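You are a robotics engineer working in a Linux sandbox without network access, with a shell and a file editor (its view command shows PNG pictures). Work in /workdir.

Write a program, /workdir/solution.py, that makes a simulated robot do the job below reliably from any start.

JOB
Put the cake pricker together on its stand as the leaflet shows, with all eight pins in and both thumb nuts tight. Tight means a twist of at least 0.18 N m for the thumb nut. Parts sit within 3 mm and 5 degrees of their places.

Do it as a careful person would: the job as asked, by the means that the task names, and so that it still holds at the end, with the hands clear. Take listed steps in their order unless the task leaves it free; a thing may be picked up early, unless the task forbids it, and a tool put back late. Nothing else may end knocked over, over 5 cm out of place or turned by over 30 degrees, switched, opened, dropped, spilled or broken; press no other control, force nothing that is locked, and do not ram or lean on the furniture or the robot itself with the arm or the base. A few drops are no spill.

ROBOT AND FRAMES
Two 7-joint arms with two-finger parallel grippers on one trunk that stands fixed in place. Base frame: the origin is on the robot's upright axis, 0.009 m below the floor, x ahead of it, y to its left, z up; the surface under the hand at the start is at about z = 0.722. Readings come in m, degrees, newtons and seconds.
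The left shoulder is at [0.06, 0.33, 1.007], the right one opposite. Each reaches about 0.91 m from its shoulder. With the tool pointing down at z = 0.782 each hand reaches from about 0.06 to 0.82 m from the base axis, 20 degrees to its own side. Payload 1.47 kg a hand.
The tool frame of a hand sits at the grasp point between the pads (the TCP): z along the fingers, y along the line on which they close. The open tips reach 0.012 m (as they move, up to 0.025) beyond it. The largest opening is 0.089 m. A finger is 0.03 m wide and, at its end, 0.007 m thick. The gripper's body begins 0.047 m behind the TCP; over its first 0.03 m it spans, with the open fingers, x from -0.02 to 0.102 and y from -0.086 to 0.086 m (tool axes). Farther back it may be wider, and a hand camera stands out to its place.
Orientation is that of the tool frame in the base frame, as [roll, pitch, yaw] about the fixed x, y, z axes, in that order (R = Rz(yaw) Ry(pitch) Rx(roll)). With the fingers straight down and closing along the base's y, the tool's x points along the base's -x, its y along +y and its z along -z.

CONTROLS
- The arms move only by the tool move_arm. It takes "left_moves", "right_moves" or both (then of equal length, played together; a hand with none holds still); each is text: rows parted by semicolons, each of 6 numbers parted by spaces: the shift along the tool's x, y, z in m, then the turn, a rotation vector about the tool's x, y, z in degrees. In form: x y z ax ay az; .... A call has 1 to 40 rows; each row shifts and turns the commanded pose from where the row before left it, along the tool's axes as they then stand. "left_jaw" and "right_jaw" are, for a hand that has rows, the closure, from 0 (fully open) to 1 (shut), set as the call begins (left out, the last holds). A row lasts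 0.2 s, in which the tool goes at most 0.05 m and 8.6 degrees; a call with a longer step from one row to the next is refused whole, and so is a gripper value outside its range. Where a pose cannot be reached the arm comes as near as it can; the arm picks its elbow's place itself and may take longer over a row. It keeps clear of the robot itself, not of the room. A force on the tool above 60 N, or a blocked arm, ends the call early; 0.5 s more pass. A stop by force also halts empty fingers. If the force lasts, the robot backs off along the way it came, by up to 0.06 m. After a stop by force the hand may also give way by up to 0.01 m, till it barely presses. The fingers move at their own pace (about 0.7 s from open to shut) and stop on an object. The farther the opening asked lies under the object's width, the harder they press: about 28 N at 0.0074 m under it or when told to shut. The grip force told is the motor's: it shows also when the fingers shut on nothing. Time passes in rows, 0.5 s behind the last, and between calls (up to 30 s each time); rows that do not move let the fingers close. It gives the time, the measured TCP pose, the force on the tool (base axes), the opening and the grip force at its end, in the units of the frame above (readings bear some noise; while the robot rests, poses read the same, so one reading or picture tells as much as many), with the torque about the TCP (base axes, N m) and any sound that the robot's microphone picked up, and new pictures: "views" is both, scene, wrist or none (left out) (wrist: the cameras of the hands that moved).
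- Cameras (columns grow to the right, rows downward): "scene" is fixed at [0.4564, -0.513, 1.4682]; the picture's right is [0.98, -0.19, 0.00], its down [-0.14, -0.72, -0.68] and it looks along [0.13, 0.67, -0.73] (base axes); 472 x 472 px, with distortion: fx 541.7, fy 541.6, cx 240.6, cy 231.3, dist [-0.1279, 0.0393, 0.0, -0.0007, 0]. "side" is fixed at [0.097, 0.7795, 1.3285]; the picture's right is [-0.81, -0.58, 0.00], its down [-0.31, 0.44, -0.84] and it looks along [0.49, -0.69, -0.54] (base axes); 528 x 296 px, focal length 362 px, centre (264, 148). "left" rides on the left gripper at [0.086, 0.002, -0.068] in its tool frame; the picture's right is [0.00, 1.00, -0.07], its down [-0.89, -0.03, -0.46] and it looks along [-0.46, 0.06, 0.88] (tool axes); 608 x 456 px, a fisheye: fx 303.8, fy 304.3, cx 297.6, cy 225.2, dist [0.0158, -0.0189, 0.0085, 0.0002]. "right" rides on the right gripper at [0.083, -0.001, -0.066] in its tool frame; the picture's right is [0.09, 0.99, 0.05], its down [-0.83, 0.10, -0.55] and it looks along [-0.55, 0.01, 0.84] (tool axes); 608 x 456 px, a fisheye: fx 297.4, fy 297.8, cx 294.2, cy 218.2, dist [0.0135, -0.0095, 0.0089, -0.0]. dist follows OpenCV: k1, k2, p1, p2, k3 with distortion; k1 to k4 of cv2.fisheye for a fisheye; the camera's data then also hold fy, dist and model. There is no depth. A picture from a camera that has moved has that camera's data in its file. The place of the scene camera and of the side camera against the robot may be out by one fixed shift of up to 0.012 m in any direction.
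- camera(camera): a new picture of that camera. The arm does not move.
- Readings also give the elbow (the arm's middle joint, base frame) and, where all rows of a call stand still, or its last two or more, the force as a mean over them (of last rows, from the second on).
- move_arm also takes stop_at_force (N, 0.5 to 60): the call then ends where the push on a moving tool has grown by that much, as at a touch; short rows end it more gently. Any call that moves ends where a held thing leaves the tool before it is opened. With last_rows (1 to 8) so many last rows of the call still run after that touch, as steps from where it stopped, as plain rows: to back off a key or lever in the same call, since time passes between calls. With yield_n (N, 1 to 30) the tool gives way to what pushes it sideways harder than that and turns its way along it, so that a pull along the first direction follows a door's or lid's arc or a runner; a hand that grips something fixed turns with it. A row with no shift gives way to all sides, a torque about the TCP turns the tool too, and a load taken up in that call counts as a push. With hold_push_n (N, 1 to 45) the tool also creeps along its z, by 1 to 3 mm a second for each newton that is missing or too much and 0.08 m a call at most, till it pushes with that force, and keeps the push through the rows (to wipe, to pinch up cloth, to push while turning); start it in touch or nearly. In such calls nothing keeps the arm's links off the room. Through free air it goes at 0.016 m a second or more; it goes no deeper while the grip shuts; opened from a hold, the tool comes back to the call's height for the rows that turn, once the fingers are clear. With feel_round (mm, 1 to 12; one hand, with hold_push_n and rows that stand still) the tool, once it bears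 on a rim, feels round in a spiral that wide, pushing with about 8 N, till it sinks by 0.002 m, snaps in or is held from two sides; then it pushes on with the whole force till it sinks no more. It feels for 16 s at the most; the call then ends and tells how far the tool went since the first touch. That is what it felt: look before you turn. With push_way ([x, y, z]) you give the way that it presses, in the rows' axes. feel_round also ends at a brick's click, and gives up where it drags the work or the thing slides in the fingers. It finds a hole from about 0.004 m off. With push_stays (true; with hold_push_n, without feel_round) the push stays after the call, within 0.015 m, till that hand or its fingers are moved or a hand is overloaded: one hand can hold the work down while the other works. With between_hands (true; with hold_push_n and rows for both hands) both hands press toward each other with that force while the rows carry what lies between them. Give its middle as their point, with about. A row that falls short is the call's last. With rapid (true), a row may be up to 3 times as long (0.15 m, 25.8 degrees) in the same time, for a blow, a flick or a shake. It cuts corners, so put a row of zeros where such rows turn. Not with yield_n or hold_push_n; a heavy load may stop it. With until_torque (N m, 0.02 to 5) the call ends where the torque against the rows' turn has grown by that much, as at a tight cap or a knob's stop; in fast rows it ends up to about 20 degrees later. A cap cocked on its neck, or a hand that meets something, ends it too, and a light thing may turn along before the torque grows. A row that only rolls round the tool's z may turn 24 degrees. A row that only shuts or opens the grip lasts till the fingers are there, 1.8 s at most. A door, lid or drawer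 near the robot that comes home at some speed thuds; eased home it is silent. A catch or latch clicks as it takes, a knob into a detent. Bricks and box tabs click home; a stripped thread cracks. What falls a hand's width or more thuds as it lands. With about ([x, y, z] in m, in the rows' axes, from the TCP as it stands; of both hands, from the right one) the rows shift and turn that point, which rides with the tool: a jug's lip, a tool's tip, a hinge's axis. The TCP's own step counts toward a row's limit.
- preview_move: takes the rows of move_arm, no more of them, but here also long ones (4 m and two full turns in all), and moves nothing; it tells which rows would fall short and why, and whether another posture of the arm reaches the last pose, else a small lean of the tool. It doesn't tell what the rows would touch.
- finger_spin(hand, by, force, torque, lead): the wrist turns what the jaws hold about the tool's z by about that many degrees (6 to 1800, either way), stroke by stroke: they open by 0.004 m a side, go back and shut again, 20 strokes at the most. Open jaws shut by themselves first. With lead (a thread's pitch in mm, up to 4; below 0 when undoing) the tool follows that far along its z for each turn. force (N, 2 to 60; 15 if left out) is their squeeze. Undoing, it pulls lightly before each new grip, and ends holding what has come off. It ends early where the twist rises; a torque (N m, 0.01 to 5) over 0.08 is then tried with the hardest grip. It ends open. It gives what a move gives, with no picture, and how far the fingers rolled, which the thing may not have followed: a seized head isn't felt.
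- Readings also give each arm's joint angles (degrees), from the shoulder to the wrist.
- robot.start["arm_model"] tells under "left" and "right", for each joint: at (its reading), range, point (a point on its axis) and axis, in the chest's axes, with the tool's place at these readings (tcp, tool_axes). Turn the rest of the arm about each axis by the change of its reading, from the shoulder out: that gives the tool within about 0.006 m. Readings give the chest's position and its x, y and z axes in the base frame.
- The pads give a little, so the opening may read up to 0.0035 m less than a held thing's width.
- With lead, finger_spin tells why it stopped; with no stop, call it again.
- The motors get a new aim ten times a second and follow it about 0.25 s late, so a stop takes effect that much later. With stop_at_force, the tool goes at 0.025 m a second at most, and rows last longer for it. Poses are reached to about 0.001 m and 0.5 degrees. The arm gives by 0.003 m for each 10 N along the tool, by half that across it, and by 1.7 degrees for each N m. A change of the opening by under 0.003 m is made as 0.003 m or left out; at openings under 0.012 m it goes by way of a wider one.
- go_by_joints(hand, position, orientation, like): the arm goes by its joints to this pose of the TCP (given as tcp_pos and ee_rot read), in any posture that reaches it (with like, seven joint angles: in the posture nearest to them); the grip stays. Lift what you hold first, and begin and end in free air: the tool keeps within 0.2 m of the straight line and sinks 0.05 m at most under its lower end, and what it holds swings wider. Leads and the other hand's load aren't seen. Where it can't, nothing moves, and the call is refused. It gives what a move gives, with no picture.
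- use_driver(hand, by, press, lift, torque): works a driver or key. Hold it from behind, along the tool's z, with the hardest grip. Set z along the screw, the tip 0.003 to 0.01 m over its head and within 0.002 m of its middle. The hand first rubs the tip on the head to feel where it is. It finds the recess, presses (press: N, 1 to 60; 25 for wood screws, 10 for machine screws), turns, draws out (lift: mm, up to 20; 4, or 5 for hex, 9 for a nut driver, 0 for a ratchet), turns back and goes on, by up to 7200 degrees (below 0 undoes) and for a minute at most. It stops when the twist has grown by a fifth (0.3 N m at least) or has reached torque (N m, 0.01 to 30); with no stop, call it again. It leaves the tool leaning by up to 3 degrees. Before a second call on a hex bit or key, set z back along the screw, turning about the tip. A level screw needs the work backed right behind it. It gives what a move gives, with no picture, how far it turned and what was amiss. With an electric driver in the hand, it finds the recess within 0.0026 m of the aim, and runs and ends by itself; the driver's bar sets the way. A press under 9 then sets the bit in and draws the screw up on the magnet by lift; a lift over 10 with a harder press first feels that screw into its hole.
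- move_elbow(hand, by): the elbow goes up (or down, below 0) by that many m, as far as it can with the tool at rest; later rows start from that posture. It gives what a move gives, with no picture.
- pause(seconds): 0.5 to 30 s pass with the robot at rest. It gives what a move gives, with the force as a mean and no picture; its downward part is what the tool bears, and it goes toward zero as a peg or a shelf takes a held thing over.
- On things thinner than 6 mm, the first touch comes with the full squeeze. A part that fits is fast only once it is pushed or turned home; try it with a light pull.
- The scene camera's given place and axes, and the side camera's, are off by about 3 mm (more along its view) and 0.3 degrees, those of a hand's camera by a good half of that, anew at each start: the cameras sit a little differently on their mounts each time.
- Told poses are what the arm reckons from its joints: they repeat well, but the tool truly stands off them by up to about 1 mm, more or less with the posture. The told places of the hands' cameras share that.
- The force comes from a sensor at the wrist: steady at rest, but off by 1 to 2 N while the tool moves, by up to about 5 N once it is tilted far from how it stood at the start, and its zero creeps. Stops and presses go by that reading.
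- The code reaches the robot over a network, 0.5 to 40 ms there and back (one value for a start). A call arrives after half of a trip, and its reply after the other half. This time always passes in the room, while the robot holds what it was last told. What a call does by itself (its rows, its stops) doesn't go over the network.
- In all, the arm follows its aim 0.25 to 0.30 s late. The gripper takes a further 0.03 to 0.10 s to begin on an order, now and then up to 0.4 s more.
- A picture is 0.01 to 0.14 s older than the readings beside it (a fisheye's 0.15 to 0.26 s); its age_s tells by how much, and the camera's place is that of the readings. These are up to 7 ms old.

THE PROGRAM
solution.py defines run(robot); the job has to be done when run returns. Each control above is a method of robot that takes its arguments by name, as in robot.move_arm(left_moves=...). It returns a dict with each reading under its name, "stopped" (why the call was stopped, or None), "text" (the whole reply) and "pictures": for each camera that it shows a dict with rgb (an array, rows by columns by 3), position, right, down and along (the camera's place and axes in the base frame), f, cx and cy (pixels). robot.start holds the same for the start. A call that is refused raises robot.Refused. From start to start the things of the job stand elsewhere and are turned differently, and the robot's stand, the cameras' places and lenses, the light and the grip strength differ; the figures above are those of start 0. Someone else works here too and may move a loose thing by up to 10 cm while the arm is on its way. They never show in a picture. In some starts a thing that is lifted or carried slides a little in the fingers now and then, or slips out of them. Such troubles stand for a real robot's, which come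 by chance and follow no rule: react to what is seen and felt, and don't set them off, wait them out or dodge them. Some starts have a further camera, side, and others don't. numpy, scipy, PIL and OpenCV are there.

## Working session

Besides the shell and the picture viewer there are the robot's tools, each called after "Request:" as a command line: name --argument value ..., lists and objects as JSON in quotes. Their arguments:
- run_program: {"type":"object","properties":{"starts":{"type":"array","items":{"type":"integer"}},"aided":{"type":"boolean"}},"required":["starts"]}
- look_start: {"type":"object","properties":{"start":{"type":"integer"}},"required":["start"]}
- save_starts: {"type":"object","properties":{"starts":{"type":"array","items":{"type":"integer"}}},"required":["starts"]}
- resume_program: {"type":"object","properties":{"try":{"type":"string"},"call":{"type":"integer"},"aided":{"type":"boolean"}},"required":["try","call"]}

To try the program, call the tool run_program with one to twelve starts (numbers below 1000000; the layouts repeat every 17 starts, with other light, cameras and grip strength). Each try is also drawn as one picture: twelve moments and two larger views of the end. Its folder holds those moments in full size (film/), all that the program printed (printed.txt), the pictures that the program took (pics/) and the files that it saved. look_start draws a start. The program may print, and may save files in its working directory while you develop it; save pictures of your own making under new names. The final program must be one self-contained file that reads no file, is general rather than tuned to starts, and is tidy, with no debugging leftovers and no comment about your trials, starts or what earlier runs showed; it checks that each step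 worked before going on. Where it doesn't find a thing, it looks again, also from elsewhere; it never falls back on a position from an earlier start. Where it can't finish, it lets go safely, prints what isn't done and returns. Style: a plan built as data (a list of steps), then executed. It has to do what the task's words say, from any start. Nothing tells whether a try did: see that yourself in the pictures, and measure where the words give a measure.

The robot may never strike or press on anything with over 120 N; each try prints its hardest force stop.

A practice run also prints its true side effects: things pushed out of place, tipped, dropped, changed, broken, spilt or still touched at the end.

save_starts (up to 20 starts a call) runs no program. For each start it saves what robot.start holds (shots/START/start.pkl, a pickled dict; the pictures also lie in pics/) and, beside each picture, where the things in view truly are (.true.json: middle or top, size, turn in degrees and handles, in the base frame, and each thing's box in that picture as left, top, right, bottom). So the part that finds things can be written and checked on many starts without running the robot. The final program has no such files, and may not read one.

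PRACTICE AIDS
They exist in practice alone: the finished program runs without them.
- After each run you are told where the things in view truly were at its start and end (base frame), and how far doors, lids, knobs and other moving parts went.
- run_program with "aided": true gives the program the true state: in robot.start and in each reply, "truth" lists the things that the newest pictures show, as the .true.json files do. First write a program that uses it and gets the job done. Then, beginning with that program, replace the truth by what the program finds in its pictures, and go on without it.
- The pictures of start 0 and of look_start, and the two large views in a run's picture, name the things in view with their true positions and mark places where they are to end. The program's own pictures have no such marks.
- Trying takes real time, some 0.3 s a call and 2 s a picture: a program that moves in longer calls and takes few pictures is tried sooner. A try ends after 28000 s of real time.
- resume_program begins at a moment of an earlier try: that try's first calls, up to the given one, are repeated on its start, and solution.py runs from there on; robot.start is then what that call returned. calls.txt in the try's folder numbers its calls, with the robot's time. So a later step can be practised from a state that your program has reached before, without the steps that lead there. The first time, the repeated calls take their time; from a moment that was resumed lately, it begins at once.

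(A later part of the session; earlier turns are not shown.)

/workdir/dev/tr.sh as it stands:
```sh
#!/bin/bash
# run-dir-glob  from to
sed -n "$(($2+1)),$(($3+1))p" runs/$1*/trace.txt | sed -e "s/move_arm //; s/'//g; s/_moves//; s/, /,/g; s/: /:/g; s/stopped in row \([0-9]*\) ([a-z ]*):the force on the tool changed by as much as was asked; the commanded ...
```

Request:
run_program --starts '[52,53,55,56,57,58,59,60,61,63]'

```text
start 52: the program ran to its end; ended at 904 s after 273 calls; force stops 0; side effects: none; picture: runs/053_start52/film.png
truly, at the start (base frame, m): pricker stand middle [0.637, 0.162, 0.733], turned -95.0 degrees; pin plate middle [0.534, 0.414, 0.733], turned 85.0 degrees; pricker pin middle [0.66, -0.036, 0.736], turned 124.0 degrees; pricker pin middle [0.671, -0.073, 0.736], turned 149.0 degrees; pricker pin middle [0.683, -0.11, 0.736], turned 168.0 degrees; pricker pin middle [0.694, -0.147, 0.736], turned 26.0 degrees; pricker pin middle [0.613, -0.05, 0.736], turned -172.0 degrees; pricker pin middle [0.625, -0.087, 0.736], turned 168.0 degrees; pricker pin middle [0.636, -0.124, 0.736], turned 73.0 degrees; pricker pin middle [0.648, -0.161, 0.736], turned -73.0 degrees; pricker cover middle [0.637, 0.408, 0.739], turned 103.0 degrees; thumb nut middle [0.737, -0.15, 0.713], turned 46.0 degrees; thumb nut middle [0.695, -0.045, 0.713], turned -156.0 degrees; plate board middle [0.582, 0.399, 0.707], turned -83.0 degrees; pin board middle [0.649, -0.1, 0.727], turned -73.0 degrees; pricker leaflet middle [0.842, 0.181, 0.826], turned -79.0 degrees
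truly, at the end (base frame, m): pricker stand middle [0.638, 0.163, 0.733], turned -96.0 degrees; pin plate middle [0.638, 0.163, 0.771], turned -96.0 degrees; pricker cover middle [0.638, 0.162, 0.795], turned 84.0 degrees; thumb nut middle [0.645, 0.229, 0.786], turned 103.0 degrees; thumb nut middle [0.631, 0.097, 0.786], turned -137.0 degrees; plate board middle [0.582, 0.399, 0.707], turned -83.0 degrees
Thumb nut 1 took a twist of 0.30 N m.
Thumb nut 2 took a twist of 0.30 N m.
The cake pricker is put together.

start 53: the program ran to its end; ended at 873 s after 283 calls; force stops 0; side effects: none; picture: runs/053_start53/film.png
truly, at the start (base frame, m): pricker stand middle [0.605, 0.206, 0.716], turned -87.0 degrees; pin plate middle [0.48, 0.489, 0.718], turned -134.0 degrees; pricker pin middle [0.6, 0.021, 0.72], turned 117.0 degrees; pricker pin middle [0.601, -0.017, 0.72], turned 108.0 degrees; pricker pin middle [0.602, -0.055, 0.72], turned 24.0 degrees; pricker pin middle [0.619, -0.078, 0.72], turned 146.0 degrees; pricker pin middle [0.553, 0.02, 0.72], turned -89.0 degrees; pricker pin middle [0.553, -0.018, 0.72], turned 139.0 degrees; pricker pin middle [0.554, -0.056, 0.72], turned 78.0 degrees; pricker pin middle [0.539, -0.107, 0.72], turned 83.0 degrees; pricker cover middle [0.563, 0.455, 0.724], turned 58.0 degrees; thumb nut middle [0.7, 0.135, 0.688], turned -69.0 degrees; thumb nut middle [0.655, -0.258, 0.688], turned 81.0 degrees; pin board middle [0.573, -0.037, 0.71], turned -89.0 degrees; plate board middle [0.527, 0.478, 0.691], turned -116.0 degrees
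truly, at the end (base frame, m): pricker stand middle [0.605, 0.207, 0.716], turned -87.0 degrees; pin plate middle [0.605, 0.207, 0.756], turned 93.0 degrees; pricker pin middle [0.619, 0.251, 0.728], turned -162.0 degrees; pricker cover middle [0.605, 0.207, 0.781], turned 93.0 degrees; thumb nut middle [0.602, 0.272, 0.771], turned -20.0 degrees; thumb nut middle [0.609, 0.142, 0.771], turned 121.0 degrees; plate board middle [0.526, 0.478, 0.691], turned -116.0 degrees
Thumb nut 1 took a twist of 0.30 N m.
Thumb nut 2 took a twist of 0.33 N m.
The cake pricker is put together.

start 55: the program ran to its end; ended at 1030 s after 306 calls; force stops 0; side effects: none; picture: runs/053_start55/film.png
truly, at the start (base frame, m): pricker stand middle [0.663, 0.175, 0.825], turned -86.0 degrees; pin plate middle [0.644, 0.447, 0.828], turned -84.0 degrees; pricker pin middle [0.648, -0.022, 0.829], turned -106.0 degrees; pricker pin middle [0.653, -0.064, 0.829], turned -126.0 degrees; pricker pin middle [0.658, -0.107, 0.829], turned 50.0 degrees; pricker pin middle [0.663, -0.15, 0.829], turned 26.0 degrees; pricker pin middle [0.594, -0.028, 0.829], turned -83.0 degrees; pricker pin middle [0.6, -0.071, 0.829], turned 129.0 degrees; pricker pin middle [0.605, -0.114, 0.829], turned -59.0 degrees; pricker pin middle [0.594, -0.176, 0.829], turned -128.0 degrees; pricker cover middle [0.764, 0.453, 0.835], turned -79.0 degrees; thumb nut middle [0.801, 0.08, 0.797], turned -146.0 degrees; thumb nut middle [0.794, -0.061, 0.797], turned 103.0 degrees; pin board middle [0.624, -0.09, 0.819], turned -83.0 degrees
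truly, at the end (base frame, m): pricker stand middle [0.662, 0.179, 0.825], turned -87.0 degrees; pin plate middle [0.662, 0.179, 0.866], turned 93.0 degrees; pricker pin middle [0.642, 0.195, 0.837], turned -133.0 degrees; pricker pin middle [0.644, 0.162, 0.837], turned 47.0 degrees; pricker pin middle [0.641, 0.227, 0.837], turned -31.0 degrees; pricker pin middle [0.678, 0.229, 0.837], turned -42.0 degrees; pricker cover middle [0.662, 0.18, 0.892], turned -87.0 degrees; thumb nut middle [0.658, 0.252, 0.882], turned -132.0 degrees; thumb nut middle [0.665, 0.106, 0.882], turned 129.0 degrees; plate board middle [0.698, 0.453, 0.8], turned -84.0 degrees
Could not put pin 3 into the back row: the left hand was stopped: stopped in row 6 (left hand): the held thing left the tool; the commanded pose is now the measured one.
   (call 55)
Thumb nut 1 took a twist of 0.28 N m.
Thumb nut 2 took a twist of 0.30 N m.
The cake pricker is put together.

start 56: the program ran to its end; ended at 1012 s after 326 calls; force stops 0; side effects: none; picture: runs/053_start56/film.png
truly, at the start (base frame, m): pricker stand middle [0.646, 0.298, 0.734], turned -81.0 degrees; pin plate middle [0.565, 0.557, 0.735], turned 76.0 degrees; pricker pin middle [0.665, 0.142, 0.737], turned -95.0 degrees; pricker pin middle [0.676, 0.089, 0.737], turned -50.0 degrees; pricker pin middle [0.679, 0.052, 0.737], turned 156.0 degrees; pricker pin middle [0.681, 0.015, 0.737], turned 48.0 degrees; pricker pin middle [0.627, 0.124, 0.737], turned -86.0 degrees; pricker pin middle [0.63, 0.086, 0.737], turned -126.0 degrees; pricker pin middle [0.632, 0.049, 0.737], turned -24.0 degrees; pricker pin middle [0.618, 0.013, 0.737], turned -67.0 degrees; pricker cover middle [0.654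, 0.572, 0.739], turned 77.0 degrees; thumb nut middle [0.756, -0.07, 0.706], turned 41.0 degrees; thumb nut middle [0.882, 0.136, 0.706], turned 11.0 degrees; plate board middle [0.613, 0.545, 0.708], turned -85.0 degrees; pin board middle [0.649, 0.069, 0.727], turned -86.0 degrees
truly, at the end (base frame, m): pricker stand middle [0.645, 0.299, 0.734], turned -80.0 degrees; pin plate middle [0.645, 0.299, 0.773], turned -80.0 degrees; pricker pin middle [0.654, 0.343, 0.745], turned -65.0 degrees; pricker pin middle [0.623, 0.338, 0.745], turned -65.0 degrees; pricker pin middle [0.628, 0.31, 0.745], turned -95.0 degrees; pricker pin middle [0.632, 0.283, 0.745], turned -149.0 degrees; pricker pin middle [0.637, 0.255, 0.745], turned -5.0 degrees; pricker pin middle [0.659, 0.315, 0.745], turned -65.0 degrees; pricker cover middle [0.646, 0.299, 0.798], turned 100.0 degrees; thumb nut middle [0.656, 0.236, 0.788], turned -138.0 degrees; thumb nut middle [0.635, 0.361, 0.788], turned -166.0 degrees; plate board middle [0.613, 0.545, 0.708], turned -85.0 degrees
Could not put the pin plate on the stand: the pin plate does not sit in its place.
   (call 23)
Thumb nut 1 took a twist of 0.28 N m.
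Thumb nut 2 took a twist of 0.30 N m.
The cake pricker is put together.

start 57: the program ran to its end; ended at 901 s after 286 calls; force stops 0; side effects: none; picture: runs/053_start57/film.png
truly, at the start (base frame, m): pricker stand middle [0.63, 0.051, 0.811], turned -83.0 degrees; pin plate middle [0.548, 0.41, 0.812], turned 79.0 degrees; pricker pin middle [0.632, -0.119, 0.814], turned -171.0 degrees; pricker pin middle [0.641, -0.157, 0.814], turned -81.0 degrees; pricker pin middle [0.65, -0.195, 0.814], turned -28.0 degrees; pricker pin middle [0.66, -0.233, 0.814], turned -147.0 degrees; pricker pin middle [0.584, -0.13, 0.814], turned -91.0 degrees; pricker pin middle [0.593, -0.169, 0.814], turned 9.0 degrees; pricker pin middle [0.603, -0.207, 0.814], turned -53.0 degrees; pricker pin middle [0.612, -0.245, 0.814], turned -105.0 degrees; pricker cover middle [0.673, 0.426, 0.819], turned 84.0 degrees; thumb nut middle [0.764, 0.04, 0.784], turned 121.0 degrees; thumb nut middle [0.653, -0.395, 0.784], turned -110.0 degrees; pin board middle [0.617, -0.183, 0.805], turned -76.0 degrees
truly, at the end (base frame, m): pricker stand middle [0.633, 0.053, 0.811], turned -85.0 degrees; pin plate middle [0.633, 0.054, 0.849], turned -85.0 degrees; pricker pin middle [0.615, 0.067, 0.822], turned -80.0 degrees; pricker pin middle [0.612, 0.096, 0.822], turned -104.0 degrees; pricker pin middle [0.618, 0.038, 0.822], turned -54.0 degrees; pricker cover middle [0.633, 0.054, 0.874], turned 95.0 degrees; thumb nut middle [0.627, 0.12, 0.864], turned 52.0 degrees; thumb nut middle [0.638, -0.013, 0.864], turned -168.0 degrees; plate board middle [0.625, 0.41, 0.786], turned -92.0 degrees
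Thumb nut 1 took a twist of 0.30 N m.
Thumb nut 2 took a twist of 0.32 N m.
The cake pricker is put together.

start 58: the program ran to its end; ended at 1350 s after 497 calls; force stops 0; side effects: none; picture: runs/053_start58/film.png
truly, at the start (base frame, m): pricker stand middle [0.613, 0.169, 0.743], turned -87.0 degrees; pin plate middle [0.535, 0.411, 0.743], turned -96.0 degrees; pricker pin middle [0.657, -0.013, 0.746], turned -29.0 degrees; pricker pin middle [0.66, -0.052, 0.746], turned 122.0 degrees; pricker pin middle [0.664, -0.09, 0.746], turned -19.0 degrees; pricker pin middle [0.667, -0.147, 0.746], turned 144.0 degrees; pricker pin middle [0.608, -0.017, 0.746], turned -160.0 degrees; pricker pin middle [0.596, -0.077, 0.746], turned 3.0 degrees; pricker pin middle [0.615, -0.095, 0.746], turned 121.0 degrees; pricker pin middle [0.619, -0.133, 0.746], turned -85.0 degrees; pricker cover middle [0.642, 0.433, 0.749], turned 78.0 degrees; thumb nut middle [0.596, -0.208, 0.715], turned -69.0 degrees; thumb nut middle [0.735, 0.077, 0.715], turned 133.0 degrees; pin board middle [0.633, -0.074, 0.736], turned -85.0 degrees; plate board middle [0.59, 0.403, 0.717], turned -85.0 degrees
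truly, at the end (base frame, m): pricker stand middle [0.614, 0.169, 0.743], turned -88.0 degrees; pin plate middle [0.614, 0.168, 0.782], turned 91.0 degrees; pricker cover middle [0.614, 0.168, 0.806], turned 91.0 degrees; thumb nut middle [0.616, 0.102, 0.797], turned 55.0 degrees; thumb nut middle [0.613, 0.234, 0.797], turned -65.0 degrees; plate board middle [0.59, 0.403, 0.717], turned -85.0 degrees
Could not put pin 1 into the front row: the pin does not sit in its hole.
   (call 97)
Could not put pin 2 into the front row: the pin does not sit in its hole.
   (call 188)
Thumb nut 1 took a twist of 0.31 N m.
Thumb nut 2 took a twist of 0.30 N m.
The cake pricker is put together.

start 59: the program ran to its end; ended at 959 s after 291 calls; force stops 0; side effects: none; picture: runs/053_start59/film.png
truly, at the start (base frame, m): pricker stand middle [0.631, 0.156, 0.79], turned -85.0 degrees; pin plate middle [0.564, 0.423, 0.792], turned 165.0 degrees; pricker pin middle [0.692, -0.019, 0.793], turned 67.0 degrees; pricker pin middle [0.686, -0.113, 0.793], turned -89.0 degrees; pricker pin middle [0.69, -0.152, 0.793], turned 19.0 degrees; pricker pin middle [0.629, -0.041, 0.793], turned -89.0 degrees; pricker pin middle [0.633, -0.08, 0.793], turned -132.0 degrees; pricker pin middle [0.622, -0.132, 0.793], turned 60.0 degrees; pricker pin middle [0.623, -0.172, 0.791], turned 72.0 degrees; pricker cover middle [0.68, 0.501, 0.799], turned 131.0 degrees; thumb nut middle [0.719, 0.208, 0.762], turned 54.0 degrees; thumb nut middle [0.899, -0.169, 0.762], turned -31.0 degrees; pin board middle [0.655, -0.097, 0.783], turned -84.0 degrees
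truly, at the end (base frame, m): pricker stand middle [0.634, 0.164, 0.79], turned -87.0 degrees; pin plate middle [0.634, 0.163, 0.828], turned 93.0 degrees; pricker pin middle [0.617, 0.177, 0.801], turned -42.0 degrees; pricker pin middle [0.619, 0.148, 0.801], turned 48.0 degrees; pricker pin middle [0.615, 0.206, 0.801], turned -104.0 degrees; pricker pin middle [0.649, 0.208, 0.801], turned 103.0 degrees; pricker cover middle [0.634, 0.163, 0.853], turned 93.0 degrees; thumb nut middle [0.631, 0.229, 0.843], turned 158.0 degrees; thumb nut middle [0.638, 0.097, 0.843], turned 106.0 degrees; plate board middle [0.618, 0.468, 0.765], turned -48.0 degrees
Thumb nut 1 took a twist of 0.30 N m.
Thumb nut 2 took a twist of 0.33 N m.
The cake pricker is put together.

start 60: the program ran to its end; ended at 1132 s after 361 calls; force stops 0; side effects: none; picture: runs/053_start60/film.png
truly, at the start (base frame, m): pricker stand middle [0.684, 0.073, 0.824], turned -115.0 degrees; pin plate middle [0.599, 0.359, 0.823], turned 82.0 degrees; pricker pin middle [0.69, -0.166, 0.827], turned -107.0 degrees; pricker pin middle [0.685, -0.206, 0.827], turned 133.0 degrees; pricker pin middle [0.679, -0.246, 0.827], turned -77.0 degrees; pricker pin middle [0.673, -0.286, 0.827], turned -126.0 degrees; pricker pin middle [0.64, -0.159, 0.827], turned -171.0 degrees; pricker pin middle [0.635, -0.199, 0.827], turned -98.0 degrees; pricker pin middle [0.629, -0.239, 0.827], turned -98.0 degrees; pricker pin middle [0.604, -0.285, 0.827], turned -81.0 degrees; pricker cover middle [0.733, 0.328, 0.826], turned -144.0 degrees; thumb nut middle [0.719, -0.386, 0.793], turned 114.0 degrees; thumb nut middle [0.414, -0.089, 0.793], turned -115.0 degrees
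truly, at the end (base frame, m): pricker stand middle [0.685, 0.075, 0.824], turned -114.0 degrees; pin plate middle [0.685, 0.075, 0.866], turned 66.0 degrees; pricker cover middle [0.686, 0.074, 0.893], turned -114.0 degrees; thumb nut middle [0.657, 0.012, 0.882], turned -165.0 degrees; thumb nut middle [0.714, 0.137, 0.882], turned -76.0 degrees; plate board middle [0.665, 0.348, 0.795], turned -102.0 degrees
Could not put pin 1 into the back row: the right hand was stopped: stopped in row 12 (right hand): the held thing left the tool; the commanded pose is now the measured one.
   (call 42)
Could not screw on thumb nut 2: the right hand was stopped: stopped in row 7 (right hand): the held thing left the tool; the commanded pose is now the measured one.
   (call 264)
Thumb nut 1 took a twist of 0.31 N m.
Thumb nut 2 took a twist of 0.28 N m.
The cake pricker is put together.

start 61: the program ran to its end; ended at 937 s after 290 calls; force stops 0; side effects: none; picture: runs/053_start61/film.png
truly, at the start (base frame, m): pricker stand middle [0.653, 0.155, 0.742], turned -100.0 degrees; pin plate middle [0.591, 0.439, 0.742], turned -100.0 degrees; pricker pin middle [0.661, -0.017, 0.746], turned -100.0 degrees; pricker pin middle [0.654, -0.056, 0.746], turned -143.0 degrees; pricker pin middle [0.648, -0.094, 0.746], turned -132.0 degrees; pricker pin middle [0.637, -0.149, 0.746], turned -141.0 degrees; pricker pin middle [0.613, -0.009, 0.746], turned -100.0 degrees; pricker pin middle [0.606, -0.048, 0.746], turned -16.0 degrees; pricker pin middle [0.6, -0.086, 0.746], turned -42.0 degrees; pricker pin middle [0.594, -0.124, 0.746], turned 43.0 degrees; pricker cover middle [0.705, 0.444, 0.749], turned 56.0 degrees; thumb nut middle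 [0.756, 0.212, 0.714], turned -86.0 degrees; thumb nut middle [0.678, -0.107, 0.722], turned 28.0 degrees; pin board middle [0.622, -0.07, 0.736], turned -100.0 degrees
truly, at the end (base frame, m): pricker stand middle [0.653, 0.155, 0.742], turned -100.0 degrees; pin plate middle [0.653, 0.156, 0.781], turned 80.0 degrees; pricker cover middle [0.652, 0.155, 0.806], turned 80.0 degrees; thumb nut middle [0.664, 0.221, 0.796], turned -137.0 degrees; thumb nut middle [0.641, 0.091, 0.796], turned 70.0 degrees; plate board middle [0.662, 0.44, 0.716], turned -100.0 degrees
Thumb nut 1 took a twist of 0.30 N m.
Thumb nut 2 took a twist of 0.28 N m.
The cake pricker is put together.

start 63: the program ran to its end; ended at 1274 s after 397 calls; force stops 0; side effects: none; picture: runs/053_start63/film.png
truly, at the start (base frame, m): pricker stand middle [0.631, 0.16, 0.738], turned -77.0 degrees; pin plate middle [0.567, 0.4, 0.74], turned -74.0 degrees; pricker pin middle [0.65, -0.048, 0.741], turned 51.0 degrees; pricker pin middle [0.646, -0.085, 0.741], turned -71.0 degrees; pricker pin middle [0.643, -0.121, 0.741], turned 6.0 degrees; pricker pin middle [0.64, -0.158, 0.741], turned -95.0 degrees; pricker pin middle [0.604, -0.044, 0.741], turned -95.0 degrees; pricker pin middle [0.585, -0.076, 0.741], turned -137.0 degrees; pricker pin middle [0.597, -0.117, 0.741], turned -95.0 degrees; pricker pin middle [0.594, -0.154, 0.741], turned -95.0 degrees; pricker cover middle [0.67, 0.404, 0.746], turned -77.0 degrees; thumb nut middle [0.665, -0.175, 0.719], turned 88.0 degrees; thumb nut middle [0.469, -0.096, 0.712], turned 166.0 degrees; pin board middle [0.617, -0.101, 0.732], turned -95.0 degrees; plate board middle [0.623, 0.403,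 0.714], turned -103.0 degrees
truly, at the end (base frame, m): pricker stand middle [0.631, 0.16, 0.738], turned -77.0 degrees; pin plate middle [0.631, 0.159, 0.775], turned -77.0 degrees; pricker pin middle [0.612, 0.17, 0.749], turned -70.0 degrees; pricker pin middle [0.624, 0.115, 0.749], turned -2.0 degrees; pricker pin middle [0.618, 0.143, 0.749], turned -32.0 degrees; pricker pin middle [0.606, 0.197, 0.749], turned -62.0 degrees; pricker cover middle [0.63, 0.159, 0.798], turned -77.0 degrees; thumb nut middle [0.645, 0.098, 0.789], turned 108.0 degrees; thumb nut middle [0.617, 0.221, 0.789], turned 159.0 degrees; plate board middle [0.623, 0.403, 0.714], turned -103.0 degrees
Could not put pin 4 into the front row: the right hand was stopped: stopped in row 13 (right hand): the held thing left the tool; the commanded pose is now the measured one.
   (call 128)
Could not put pin 4 into the front row: the pin does not sit in its hole.
   (call 191)
Could not put pin 4 into the front row: the right hand did not get a proper hold of the pin.
   (call 215)
Thumb nut 1 took a twist of 0.29 N m.
Thumb nut 2 took a twist of 0.30 N m.
The cake pricker is put together.
```

```bash
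cd /workdir; ls; ls dev; cat src/*.py > /tmp/clean.py; wc /tmp/clean.py; diff -q /tmp/clean.py dev/bak/v7.py; cat dev/n.sh dev/t2.sh
```

```text
dev
pics
runs
shots
solution.py
src
start0
summ.py
ba.py
bak
base.py
build.sh
cam.py
chk.py
cov.py
crop.py
e1.py
e2.py
e3.py
e4.py
e5.py
e6.py
e7.py
e8.py
ed.py
f.sh
fing.py
fing2.py
gl.py
heldset.py
lib.py
mkres.py
mont.py
n.sh
nc.py
nutv.py
pinset.py
res10.py
shim.py
shim2.py
st.py
t1.py
t2.py
t2.sh
tg.py
tr.sh
unused.py
x_check.py
x_prev.py
x_tight.py
x_undo.py
zoom.py
 1965 12007 98800 /tmp/clean.py
#!/bin/bash
# notes between two calls, compact
awk -v a=$2 -v b=$3 '$1>=a && $1<=b' /workdir/runs/$1/notes.txt | grep -v " parts \|track_stand" | sed -E 's/ +/ /g; s/\[ /[/g; s/ y0.00 t0.0//' | awk '!($2=="pick_up" && s[$1]++)' | uniq | cut -c1-${4:-130}
#!/bin/bash
# compact trace: no joints
dev/tr.sh $1 $2 $3 600 | sed -E 's/ \[-?[0-9]+,-?[0-9]+,-?[0-9]+,-?[0-9]+,-?[0-9]+,-?[0-9]+,-?[0-9]+\]//; s/ \["TOUCH[0-9]*"\]//' | cut -c1-${4:-200}
```

```bash
cd /workdir; cat src/60_steps.py
```

```text
# ---------------------------------------------------------------- the steps

# How a flat part is handled: the width gripped, the room left round it, where on it and from which
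# headings it may be gripped, and how far it slides down its guides.
Handling = namedtuple("Handling", "width room points headings travel")
HANDLING = {
    "pin plate": Handling(PLATE_WIDTH, 12 * MM, box((0, -20, 20), (0,), (-10,)), (0, 180), DOWEL_HEIGHT),
    "cover": Handling(KNOB_WIDTH, 20 * MM, box((0,), (0,), (15,)), range(0, 360, 15), STUD_HEIGHT - HEAD_HEIGHT),
}

# How a round part is handled: its outside, the width gripped, how far above its underside the fingers end, their
# opening beforehand, the turns of the hand worth trying when it stands and when it lies, and the tilts it rests at.
Kind = namedtuple("Kind", "name shape outside width lift opening swings skews rests")
PIN_KIND = Kind("pin", HEAD, cylinder(5.3, (-5, 5)), HEAD_WIDTH, 1.2 * MM, 21 * MM,
                (0, -25, 25, -50, 50), (0, -20, 20, -40, 40, -75, 75, 90), (90 + LYING_SLOPE,))
NUT_KIND = Kind("thumb nut", NUT, np.vstack([*NUT.solids, NUT_COLLAR]), NUT_WIDTH, 2.5 * MM, 40 * MM,
                range(-120, 121, 10), (0, -15, 15), (0, 90, 180))

# Twists in N m: at which a nut bears on the cover, from which it is surely tight, and which is aimed at.
SNUG, TIGHT, FIRM = 0.06, 0.2, 0.28
# The turns of the wrist in tightening, after each of which the twist is read.
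WRENCHING = range(5, 81, 5)

# A way to take a round part; the fingers may be shifted toward the heading where room is short.
Grasp = namedtuple("Grasp", "kind part hand heading lean shift")


def grip_pose(grasp, part, rise):
    """The tool pose for a grasp on a part at this pose, with the fingers ending so far above its underside."""
    point = underside(grasp.kind, part) + UP * rise + toward(grasp.heading) * grasp.shift
    return pinch(point, grasp.heading, grasp.lean, grasp.kind.width)


def likeness(a, b):
    """How far two grasps are the same, from 0 to 1."""
    unlike = abs(wrap(a.heading - b.heading, 180)) / 50 + abs(a.lean - b.lean) / 150 + 0.2 * (a.hand is not b.hand)
    return max(0, 1 - unlike) * (norm(a.part.place - b.part.place) < 0.01)


def squared(held):
    """The pose in the tool frame that a round part takes when the fingers close on its sides or its ends."""
    axis = held.axes[:, 2]
    square = turn_onto(axis, axis * ((1, 0, 1) if abs(axis[1]) < 0.8 else (0, 1, 0)))
    return Pose(held.place * (1, 0, 1), square @ held.axes, held.size)


def underside(kind, part):
    """The point under a round part's origin on what it rests on."""
    return part.place * FLAT + UP * part.at(kind.outside)[:, 2].min()


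class Job(Workplace):
    """The steps of the assembly. Each ends with a check and raises Setback if that fails."""

    # ---- the plate and the cover

    def mount(self, layer):
        """Put the plate or the cover in its place, unless it has slipped there by itself."""
        slipped = norm(self.loose_part(layer).place - self.home(layer).place) < 0.01
        if slipped and self.sits(layer, self.nearest_hand(self.stand.place)):
            return
        if self.loose_part(layer).tilt > 50:
            self.turn_face_up(layer)
        hand, held = self.fetch_flat(layer)
        self.lower_flat(layer, hand, held)
        hand.release()
        if not self.sits(layer, hand):
            raise Setback(f"the {layer.name} does not sit in its place")

    def loose_part(self, layer):
        if self.loose.get(layer.name) is None:
            raise Setback(f"the {layer.name} is not to be seen")
        return self.loose[layer.name]

    def sits(self, layer, hand):
        """See whether a layer is in its place; if so it counts as the top of the stand from now on."""
        home = self.home(layer)
        view = self.go_and_look(hand, tool_for(home.place, attitude(hand.outward(home.place)), IN_PLAIN_SIGHT))
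        pose, share = layer.fit(home, [view], freedom(0.01, 0.005, 1.5, 5))
        if share < 0.55 or norm(pose.at(STUDS) - home.at(STUDS)).max() > 7 * MM or self.loose_part(layer).tilt > 50:
            return False
        self.top = layer
        if layer is COVER_LAYER:
            self.strays = [nut.at(NUT_MIDDLE) for nut in self.nuts]
        del self.loose[layer.name]
        self.track_stand([view])
        return True

    def turn_face_up(self, layer):
        """Take a flat part that has fallen over by its upper long edge, and lay it aslant so that it settles flat."""
        part, solid = self.loose_part(layer), layer.shape.solids[0]
        part = layer.find(self.look_round(part.place), part.place[2], self.size, AS_FALLEN) or part
        part = part.turned(turn(part.axes[:, 2], 180 * (part.axes[2, 1] < 0)))
        _, width, thickness = np.ptp(solid, axis=0) * self.size
        opening, obstacles, options = thickness + 22 * MM, self.obstacles(), []
        for hand, x, slant, heading, lean, way in itertools.product(
                self.hands.values(), (0, -0.04, 0.04), range(-24, 25, 12), (0, 180), (0, 20, 40), (0, 180)):
            edge = Pose((x, width / 2 - 9 * MM, -thickness / 2), turn(AHEAD, slant - 90))
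            grip = pinch(-9 * MM * UP, heading, lean, thickness).carried(ORIGIN, edge)
            laid = Pose(self.open_spot - 0.02 * AHEAD, turn(UP, way) @ turn(AHEAD, 45), self.size)
            take = grip.carried(ORIGIN, part)
            put = grip.carried(ORIGIN, laid).raised(self.table - laid.at(solid)[:, 2].min())
            cost = sum(hand.strain(tool.backed(0.06)) + self.hazard(tool, opening, obstacles) for tool in (take, put))
            options.append((cost + 0.7 * abs(slant) + 0.4 * lean + 200 * abs(x) - 0.5 * take.tilt, hand, take, put))
        _, hand, take, put = cheapest(options)
        self.travel(hand, take.backed(0.04), opening=opening)
        hand.feel(take, 3, 0.003)
        hand.set_opening(0)
        hand.set_down_at = put
        self.lift_out(hand, part.carried(take, ORIGIN).at(np.vstack([solid, *layer.shape.screens])))
        self.let_go()
        self.survey()
        if self.loose_part(layer).tilt > 50:
            raise Setback(f"the {layer.name} does not come to lie face up")

    def seat(self, layer, hand, held):
        """The tool pose at which the held part is in its place, whichever way round is easier."""
        home = self.home(layer)
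        tools = [ORIGIN.carried(held, home.turned(turn(UP, angle))) for angle in (0, 180)]
        return min(tools, key=lambda tool: hand.strain(tool.raised(0.025)))

    def fetch_flat(self, layer):
        """Pick up the plate or the cover; gives the hand and the part's pose in its tool frame."""
        part, handling = self.loose_part(layer), HANDLING[layer.name]
        width = handling.width * self.size[0]
        opening = width + handling.room
        obstacles = [obstacle for obstacle in self.obstacles() if obstacle[0] is not part]
        options = []
        for hand, point, heading, lean in itertools.product(self.hands.values(), handling.points * self.size,
                                                            handling.headings, range(0, 50, 8)):
            grip = pinch(point, heading, lean, width)
            take, put = grip.carried(ORIGIN, part), self.seat(layer, hand, ORIGIN.carried(grip, ORIGIN))
            cost = hand.strain(take.raised(0.04)) + hand.strain(put.raised(0.025)) + crowding(take, opening, obstacles)
            options.append((cost + 0.4 * lean + 0.4 * abs(point[0]) / MM + 4 * abs(toward(heading)[0]), hand, grip))
        _, hand, grip = cheapest(options)
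        view = self.go_and_look(hand, grip.carried(ORIGIN, part).raised(0.06), opening)
        part, share = layer.fit(part, [view], ANY_WAY, 0.01)
        if share < 0.7:
            raise Setback(f"the {layer.name} is not where it was")
        if part.tilt < 2:
            part = layer.fit(Pose(part.place, turn(UP, part.heading), self.size), [view], freedom(0.01, 0.01, 0, 5))[0]
        self.reach_round(hand, grip.carried(ORIGIN, part), 0.035, 5 * MM)
        held = part.carried(hand.pose, ORIGIN)
        hand.grip(width, layer.name)
        self.lift_out(hand, held.at(layer.shape.solids[0]))
        return hand, held

    def reach_round(self, hand, tool, above, slack):
        """Lower the open fingers round a part; they may touch down within some slack of the pose."""
        hand.move(tool.raised(above))
        if hand.feel(tool, 3, 0.003):
            if hand.pose.place[2] > tool.place[2] + slack:
                raise Setback(f"the {hand.side} fingers met something on their way down")
            hand.move(hand.aim.raised(MM))

    def past_the_load(self, hand, view, seat):
        """A tool pose from which the camera sees most of the stand past the part that is held."""
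        home, options = self.home(self.top), []
        marks = np.vstack([solid * (share, 1, 1) for solid in self.top.shape.solids for share in (1, 0.8, 0.5)])
        for swing, ahead, aside in itertools.product(range(-90, 91, 30), (0.02, 0.045, 0.07, 0.1), (0, -0.07, 0.07)):
            heading = tool_heading(seat.axes) + swing
            shift = UP * 0.05 - ahead * toward(heading) + aside * toward(heading + 90)
            tool = hand.within_reach(seat.turned(turn(UP, swing), home.place).shifted(shift))
            seen = view.sees(home.carried(tool, view.tool).at(marks)).mean()
            slant = norm((tool.at(CAMERA_AT) - home.place) * FLAT)
            options.append((0.01 * hand.strain(tool.raised(-0.05)) + 2 * slant + 5 * max(0, shift[0]) - seen, tool))
        return cheapest(options)[1]

    def check_load(self, layer, view, held):
        """Measure how a part sits in the hand, and leave what it hides out of the view."""
        part, share = layer.fit(held.carried(ORIGIN, view.tool), [view], freedom(0.005, 0.003, 2, 3), 8 * MM)
        if share < 0.55:
            raise Setback(f"the {layer.name} has shifted in the fingers")
        view.hide(part.at(layer.shape.solids[0] * (1.02, 1.07, 1)))
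        return part.carried(view.tool, ORIGIN)

    def lower_flat(self, layer, hand, held):
        """Lower the held plate or cover over its guides until it rests at its full depth."""
        view = hand.look(*self.way_up(hand.aim))
        held = self.check_load(layer, view, held)
        above = HANDLING[layer.name].travel * self.tall + 5 * MM
        for offset in (np.zeros(3), *search_pattern(1.2, 1.3, 1.3)):
            view = self.go_and_look(hand, self.past_the_load(hand, view, self.seat(layer, hand, held)))
            held = self.check_load(layer, view, held)
            if not self.track_stand([view]):
                raise Setback(f"the {self.top.name} is not where it was")
            seat = self.seat(layer, hand, held).shifted(offset)
            hand.move(seat.raised(0.045), seat.raised(above), step=0.02)
            if not hand.feel(seat.raised(-0.012), 6, 1.5 * MM):
                raise Setback(f"the {layer.name} met nothing where it should rest")
            if hand.pose.place[2] < seat.place[2] + 4.5 * MM:
                return
            hand.move(hand.aim.raised(0.02), step=0.005)
        raise Setback(f"the {layer.name} does not go down")

    # ---- round parts

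    def hold_upright(self, kind, goal, hand, held):
        """The cost and the easiest tool pose for holding a round part upright at a goal over the stand."""
        lean, options = upright_lean(held), [(np.inf, None)]
        if abs(held.axes[1, 2]) > 0.5 or kind is NUT_KIND and not -1 < lean < 53:
            return options[0]
        for swing in (0,) * int(lean > -20) + (-135, -90, 90, 135) * int(lean < -1):
            axes = attitude(hand.outward(goal) + swing, lean)
            tool = tool_for(goal, turn_onto(axes @ held.axes[:, 2], UP) @ axes, held.place)
            cost = hand.strain(tool.raised(0.05)) + 0.2 * abs(swing) + 0.3 * abs(lean) + 3 * max(0, lean - 70)
            if not -1 < lean < 45:
                cost += self.hazard(tool, PIN_KIND.opening, self.obstacles())
            options.append((cost, tool))
        return cheapest(options)

    def hold_at_rest(self, kind, hand, held):
        """The cost and the tool pose for setting a round part on the open table, upright or pointing a handy way."""
        options = [(np.inf, None)]
        for lean in range(-32, 53, 4):
            part = held.turned(attitude(0, lean))
            options += [(0.3 * abs(lean) + 2 * abs(part.tilt - rest) + rest - kind.rests[0], lean, part)
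                        for rest in kind.rests if abs(part.tilt - rest) < 11]
        if len(options) == 1:
            return options[0]
        (cost, lean, part), spot = cheapest(options), self.open_spot
        heading = hand.outward(spot) + lies(part) * (hand.sign * 55 - bearing(-part.axes[:, 2]))
        tool = tool_for(spot + part.place - underside(kind, part), attitude(heading, lean), held.place)
        return cost + hand.strain(tool.raised(0.06)) + self.hazard(tool, kind.opening, self.obstacles()), tool

    def choose_grasp(self, kind, parts, put):
        """The cost and the easiest way to take one of some round parts and to put it somewhere.

        A part that lies on its side is best gripped across its axis; ways that have failed are shunned.
        """
        options = [(700, None)]
        for part, hand in itertools.product(parts, self.hands.values()):
            around = self.obstacles_round(part, underside(kind, part)[2])
            if lies(part):
                leans, along = range(-32, 49, 16), bearing(part.axes[:, 2])
                headings = [(along + skew + side, min(abs(skew), 60)) for skew in kind.skews for side in (0, 180)]
            else:
                leans, headings = range(0, 53, 4), [(hand.outward(part.place) + swing, 0) for swing in kind.swings]
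            stances = [(lean, shift * MM) for shift in (0, 6, -6) for lean in leans if abs(lean) < 9 or not shift]
            for (heading, cost), (lean, shift) in itertools.product(headings, stances):
                grasp = Grasp(kind, part, hand, heading, lean, shift)
                take = grip_pose(grasp, part, kind.lift)
                cost += 0.3 * abs(lean) + 4 * abs(shift) / MM + hand.strain(take.raised(0.06))
                cost += 70 * sum(likeness(grasp, other) for other in self.tried)
                if cost < cheapest(options)[0]:
                    cost += self.hazard(take, kind.opening, around)
                    cost += 30 * screened(part.place, take.backed(0.04), around)
                    cost += 3 * self.hazard(take.backed(0.04), kind.opening, around)
                    options.append((cost + put(hand, squared(part.carried(take, ORIGIN)))[0], grasp))
        return cheapest(options)

    def pick_up(self, grasp):
        """Grip and lift a loose round part after feeling for the surface under it; gives its pose in the tool frame."""
        self.tried.append(grasp)
        kind, part, hand = grasp[:3]
        tool = grip_pose(grasp, part, 0)
        views = [self.go_and_look(hand, tool.backed(0.12), kind.opening), hand.look(tool.backed(0.04))]
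< truncated lines 258-300 >
...= min(middles, key=lambda point: norm(point - place))
        if middle[2] < self.stand.place[2]:
            views = [view.without([self.home(PLATE_LAYER).at(PLATE.solids[0] * (1.02, 1.07, 1))]) for view in views]
        if kind is PIN_KIND:
            return find_pin(views, middle, self.table, self.size)
        return find_fallen_nut(views, middle, self.size)

    def next_stray(self, kind):
        """The pose of one of the strays, another one with each attempt; None if none proves to be a part."""
        part = None
        while self.strays and part is None:
            part = self.inspect(kind, self.strays.pop(self.attempt % len(self.strays)))
        return part

    def fetch_stray(self, kind, part, put):
        """Take a stray part so that it can be held upright, laying it out on the open table as often as that needs."""
        self.nuts = [nut for nut in self.nuts if norm(nut.place - part.place) > 0.015]
        for limit in (75, 75, 100, 150, 300):
            askew = lies(part) and underside(kind, part)[2] > self.table + 3 * MM
            cost, grasp = self.choose_grasp(kind, [part], put)
            if cost > limit or askew:
                grasp = self.choose_grasp(kind, [part], partial(self.hold_at_rest, kind))[1] or grasp
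            if grasp is None:
                raise Setback(f"the fingers cannot get at the {kind.name}")
            hand, held = grasp.hand, self.pick_up(grasp)
            if put(hand, held)[0] < limit and not askew:
                return hand, held
            self.tried.pop()
            laid = held.carried(ORIGIN, hand.set_down_at)
            self.let_go()
            part = self.inspect(kind, laid.place)
            if part is None:
                break
        raise Setback(f"the {kind.name} does not come to lie handily")

    # ---- the pins

    def fetch_pin(self, put):
        """Take a stray pin soon after it fell or at the end, else one from the block, loosely standing ones first."""
        stray = self.next_stray(PIN_KIND) if self.attempt in (1, 2) or not self.pins else None
        if stray:
            return self.fetch_stray(PIN_KIND, stray, put)
        loose = [pin for pin in self.pins if self.block and norm(self.block.at(BLOCK_HOLES) - pin.place).min() > 6 * MM]
        for pins in [[pin] for pin in sorted(loose, key=lambda pin: pin.place[2])] + [self.pins]:
            cost, grasp = self.choose_grasp(PIN_KIND, pins, put)
            if cost < 60:
                break
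        if grasp is None:
            raise Setback("no pin is to be seen within reach")
        return grasp.hand, self.draw_pin(grasp)

    def draw_pin(self, grasp):
        """Grip a pin that stands at the block by its head and draw it out; gives its pose in the tool frame."""
        self.tried.append(grasp)
        _, pin, hand, heading, lean, _ = grasp
        tool = pinch(pin.place + UP * 0.035 - 0.015 * toward(heading), heading, lean, HEAD_WIDTH)
        view = self.go_and_look(hand, tool, PIN_KIND.opening)
        found, share = fit_outline(HEAD, pin, [view], freedom(0.005), 4 * MM)
        self.pins.remove(pin)
        if share < 0.65:
            raise Setback("the pin is not where it was")
        self.reach_round(hand, grip_pose(grasp, found, PIN_KIND.lift), 0.016, 3.5 * MM)
        held = squared(found.carried(hand.aim, ORIGIN))
        hand.grip(HEAD_WIDTH * self.size[0], "pin")
        self.lift_out(hand, held.at(SHAFT))
        return held

    def sight_pin(self, hand, held, plainness):
        """Hold a pin over the open table and see where its point is; gives its pose in the tool frame."""
        lean = max(upright_lean(held), 0)
        place = self.stand.at((0, 0.11 + 1.5 * MM * lean, 0)) * FLAT + UP * self.travel_height
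        view = self.go_and_look(hand, Pose(place, attitude(hand.outward(place), lean)))
        pin, score = find_point(view, held.carried(ORIGIN, view.tool))
        seen = pin.carried(view.tool, ORIGIN)
        return seen if score > plainness and angle_between(seen.axes[:, 2], held.axes[:, 2]) > 2.5 else held

    def thread_pin(self, hole, hand, held):
        """Feel for a hole with the held pin's point and lower the pin most of the way; tells whether it went in."""
        length, studs = SHAFT_LENGTH * self.tall, STUD_HEIGHT * self.tall
        seat = self.hold_upright(PIN_KIND, self.over_hole(hole), hand, held)[1].raised(-studs)
        self.travel(hand, seat.raised(length + 0.011), step=0.02)
        for offset in search_pattern(1.5, 5, 3.2):
            tool = seat.shifted(turn(UP, tool_heading(seat.axes)) @ offset)
            if offset.any():
                hand.move(hand.aim.raised(3 * MM), tool.raised(hand.aim.place[2] + 2 * MM - tool.place[2]), step=0.003)
            if not hand.feel(tool.raised(length - 6 * MM), 2.5, MM):
                clear_of_studs = hole in range(2, 6) and abs(upright_lean(held)) < 33
                hand.feel(tool.raised(0.013 if clear_of_studs else studs + 2 * MM), 3, 0.004)
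                if hand.pose.place[2] < tool.place[2] + length - 0.01:
                    return True
        return False

    def over_hole(self, hole):
        """Where the head of a pin in a hole is while the fingers on it are still above the studs."""
        return self.home(PLATE_LAYER).at(PIN_HOLES[hole] + UP * (HEAD_HEIGHT / 2 + STUD_HEIGHT))

    def insert_pin(self, hole):
        """Fetch a pin, find the hole with its point and let it slide home."""
        if self.attempt:
            self.count_pins(self.nearest_hand(self.stand.place))
        if hole in self.filled:
            return
        hand, held = self.fetch_pin(partial(self.hold_upright, PIN_KIND, self.over_hole(hole)))
        lean = min(abs(upright_lean(held)), 32)
        for plainness in (1.1, 0.6):
            sighted = self.sight_pin(hand, held, plainness) if upright_lean(held) < 30 else held
            self.watch(hand, lean)
            if self.thread_pin(hole, hand, sighted):
                break
        else:
            raise Setback("the pin does not find its hole")
        hand.release()
        self.count_pins(hand, lean)
        if hole not in self.filled:
            raise Setback("the pin does not sit in its hole")

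    def check_pins(self):
        """Count the pins once more, and fill any hole that has come empty."""
        self.count_pins(self.nearest_hand(self.stand.place))
        for hole in BACK_ROW + FRONT_ROW:
            if hole not in self.filled:
                self.insert_pin(hole)

    # ---- the thumb nuts

    def stud(self, number):
        """The point at which a stud comes through the cover."""
        return self.home(COVER_LAYER).at(STUDS[number])

    def fetch_nut(self, stud):
        """Take the nut that lies nearest to a stud, after a close look at which way up it is."""
        put = partial(self.hold_upright, NUT_KIND, stud + UP * NUT_HEIGHT)
        self.strays.sort(key=lambda place: norm(place - stud))
        nut = self.next_stray(NUT_KIND) or next(iter(self.nuts), None)
        if nut is None:
            raise Setback("no thumb nut is to be seen within reach")
        return self.fetch_stray(NUT_KIND, nut, put)

    def start_nut(self, number):
        """Set a nut on a stud with a small turn, and make sure with a light pull that its thread has caught."""
        hand, held = self.fetch_nut(self.stud(number))
        view = self.watch(hand, upright_lean(held))
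        nut, share = fit_outline(NUT, held.carried(ORIGIN, view.tool), [view], freedom(0.003), 3 * MM)
        if share < 0.4:
            raise Setback("the thumb nut has shifted in the fingers")
        stud, tip = self.stud(number), (STUD_HEIGHT + PLATE_LEVEL - COVER_LEVEL) * self.tall
        seat = view.tool.turned(turn(UP, hand.outward(stud) + 10 - tool_heading(view.tool.axes)), nut.place)
        seat = seat.shifted(stud + UP * NUT_HEIGHT * self.tall - nut.place)
        hand.move(seat.raised(0.06), seat.raised(tip + 9 * MM), step=0.02)
        on_the_table, hand.set_down_at = hand.set_down_at, seat.raised(tip)
        for offset in search_pattern(1.3, 4, 2.7) - MM * AHEAD:
            shift = turn(UP, hand.outward(stud)) @ offset
            hand.move(seat.shifted(shift).raised(hand.aim.place[2] - seat.place[2]))
            unloaded = hand.weigh()
            if not hand.feel(seat.shifted(shift).raised(-6 * MM), 4, MM):
                raise Setback("the thumb nut met nothing where the stud should be")
            pressed = hand.aim.raised(-0.7 * MM)
            hand.move(*(pressed.turned(turn(UP, -angle), stud + shift) for angle in range(0, 21, 4)))
            hand.move(hand.aim.raised(6 * MM), step=0.002)
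            if hand.weigh() > unloaded + 0.8:
                break
        else:
            hand.set_down_at = on_the_table
            raise Setback("the thumb nut does not catch the thread")
        hand.feel(hand.aim.raised(-9 * MM), 3, MM)
        hand.release()

    def look_at_stud(self, hand, number):
        """Bring open fingers over a stud; gives the gap under the nut on it, or None if there is none."""
        stud, height = self.stud(number), NUT_HEIGHT * self.tall
        tool = pinch(stud, 20, 0, NUT_WIDTH)
        view = hand.look(*self.route(hand, tool.raised(0.07)), tool.raised(0.04), opening=NUT_KIND.opening)
        guess = Pose(stud + UP * (height + 3 * MM), None, self.size)
        nut, share = fit_outline(NUT, guess, [view], freedom(0.3 * MM, 0.01))
        return nut.place[2] - stud[2] - height if share > 0.4 else None

    def reach_nut(self, number):
        """Bring open fingers straight down round the nut on a stud; gives the hand."""
        hand = self.nearest_hand(self.stud(number))
        self.watch(hand, opening=NUT_KIND.opening)
        gap = self.look_at_stud(hand, number)
        if gap is None:
            raise Setback("the thumb nut is not on its stud")
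        self.reach_round(hand, hand.aim.raised(max(gap, 0) + 3.5 * MM - 0.04), NUT_HEIGHT, 2 * MM)
        return hand

    def screw_on(self, number):
        """Start a nut on a stud, unless one is there already, and spin it down until it bears on the cover."""
        hand = self.nearest_hand(self.stud(number))
        if self.attempt:
            self.watch(hand)
        if not self.attempt or self.look_at_stud(hand, number) is None:
            self.start_nut(number)
        hand = self.reach_nut(number)
        bears = any(hand.spin(1080, SNUG) for _ in range(5))
        hand.release()
        if not bears:
            raise Setback("the thumb nut does not come to bear on the cover")
        self.screwed_on.add(number)

    def way_to_foot(self, hand, worker):
        """Poses that bring shut fingers just over the stand's foot, clear of the hand that is to turn a nut."""
        hull, obstacles, options = gripper_hull(NUT_KIND.opening), self.obstacles(), []
        swept = KDTree(np.vstack([worker.aim.turned(turn(UP, -angle)).at(hull) for angle in WRENCHING[::3]]))
        for point, swing, lean, roll in itertools.product(self.stand.at(FOOT_LEDGE), range(-30, 31, 10),
                                                          (50, 56, 62), (0, -25, 25)):
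            tool = pinch(point, hand.outward(point) + swing, lean, 0)
            tool = tool.turned(turn(tool.axes[:, 2], roll), point).raised(8 * MM)
            near = tool.backed(0.1)
            gate = self.way_up(near)[-1].raised(-0.05)
            gate = gate.shifted(AHEAD * min(0, worker.aim.place[0] - 0.25 - gate.place[0]))
            passed = [pose.at(gripper_hull(0)) for pose in (near.raised(0.05), near, tool)]
            gap = min(swept.query(passed, distance_upper_bound=0.06)[0].min(), 0.06) / MM
            cost = sum(self.hazard(pose, 0, obstacles) for pose in (near, tool.backed(5 * MM))) + hand.strain(tool)
            cost += 10 * max(0, 25 - gap) - gap + 0.3 * (abs(swing) + lean + abs(roll))
            options.append((cost, (gate, near, tool)))
        return sorted(options, key=lambda option: option[0])[2 * self.attempt][1]

    @contextmanager
    def steadied(self, worker):
        """Keep the stand from turning along by pressing its foot down with the other hand."""
        hand = self.other_hand(worker)
        gate, near, tool = self.way_to_foot(hand, worker)
        try:
            hand.move(gate, near, step=0.03, opening=0)
            if hand.feel(tool, 5, 0.005) or not hand.feel(tool.raised(-0.024), 3):
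                raise Setback(f"the {hand.side} fingers did not come down on the stand's foot")
            hand.play([hand.aim] * 5, hold_push_n=12, push_way=(-UP @ tool.axes).tolist(), push_stays=True)
            yield
        finally:
            hand.play([hand.aim.raised(0.015)] * 4)
            hand.aim = hand.pose
            with suppress(OutOfReach):
                hand.move(hand.aim.backed(0.1), gate, step=0.03)
        self.rest(hand)

    def tighten(self, number):
        """Twist a nut home bit by bit until the wrist feels it tight in the mean of four readings."""
        if self.attempt:
            self.screw_on(number)
        hand = self.reach_nut(number)
        idle, begin, readings, twist = hand.twist, hand.aim, [], 0.0
        hand.set_opening(0)
        with self.steadied(hand):
            for angle in WRENCHING:
                hand.play([begin.turned(turn(UP, -angle))] * 2)
                readings.append(hand.twist - idle)
                twist = max(twist, sum(readings[-4:]) / 4)
                if twist >= FIRM:
                    break
            hand.set_opening(NUT_KIND.opening)
        hand.release()
        if twist < TIGHT:
            raise Setback(f"the thumb nut still turns under {TIGHT} N m")
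        print(f"Thumb nut {number + 1} took a twist of {twist:.2f} N m.")

    # ---- after a setback

    def set_down(self, hand, goal):
        """Lower what a hand holds until it touches, feeling for the hole if it came out of one."""
        self.travel(hand, goal.raised(0.065))
        for offset in search_pattern(1.5, 2.7, 2.7):
            tool = goal.shifted(offset)
            hand.move(tool.raised(hand.aim.place[2] + 2 * MM - tool.place[2]))
            hand.feel(tool.raised(-3 * MM), 3, 0.003)
            if hand.aim.place[2] < tool.place[2] + 0.02:
                return

    def let_go(self):
        """Set down what the hands hold, on the open table if its place is out of reach, and draw the fingers back."""
        for hand in sorted(self.hands.values(), key=lambda hand: hand.aim.place[2]):
            if hand.holds and norm(hand.aim.place - hand.set_down_at.place) > 0.012:
                try:
                    self.set_down(hand, hand.set_down_at)
                except OutOfReach:
                    self.set_down(hand, pinch(self.open_spot, hand.outward(self.open_spot), 0, hand.width))
            if hand.holds or hand.aim.place[2] < self.travel_height - 0.04:
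                hand.release()
            hand.set_down_at = None
```

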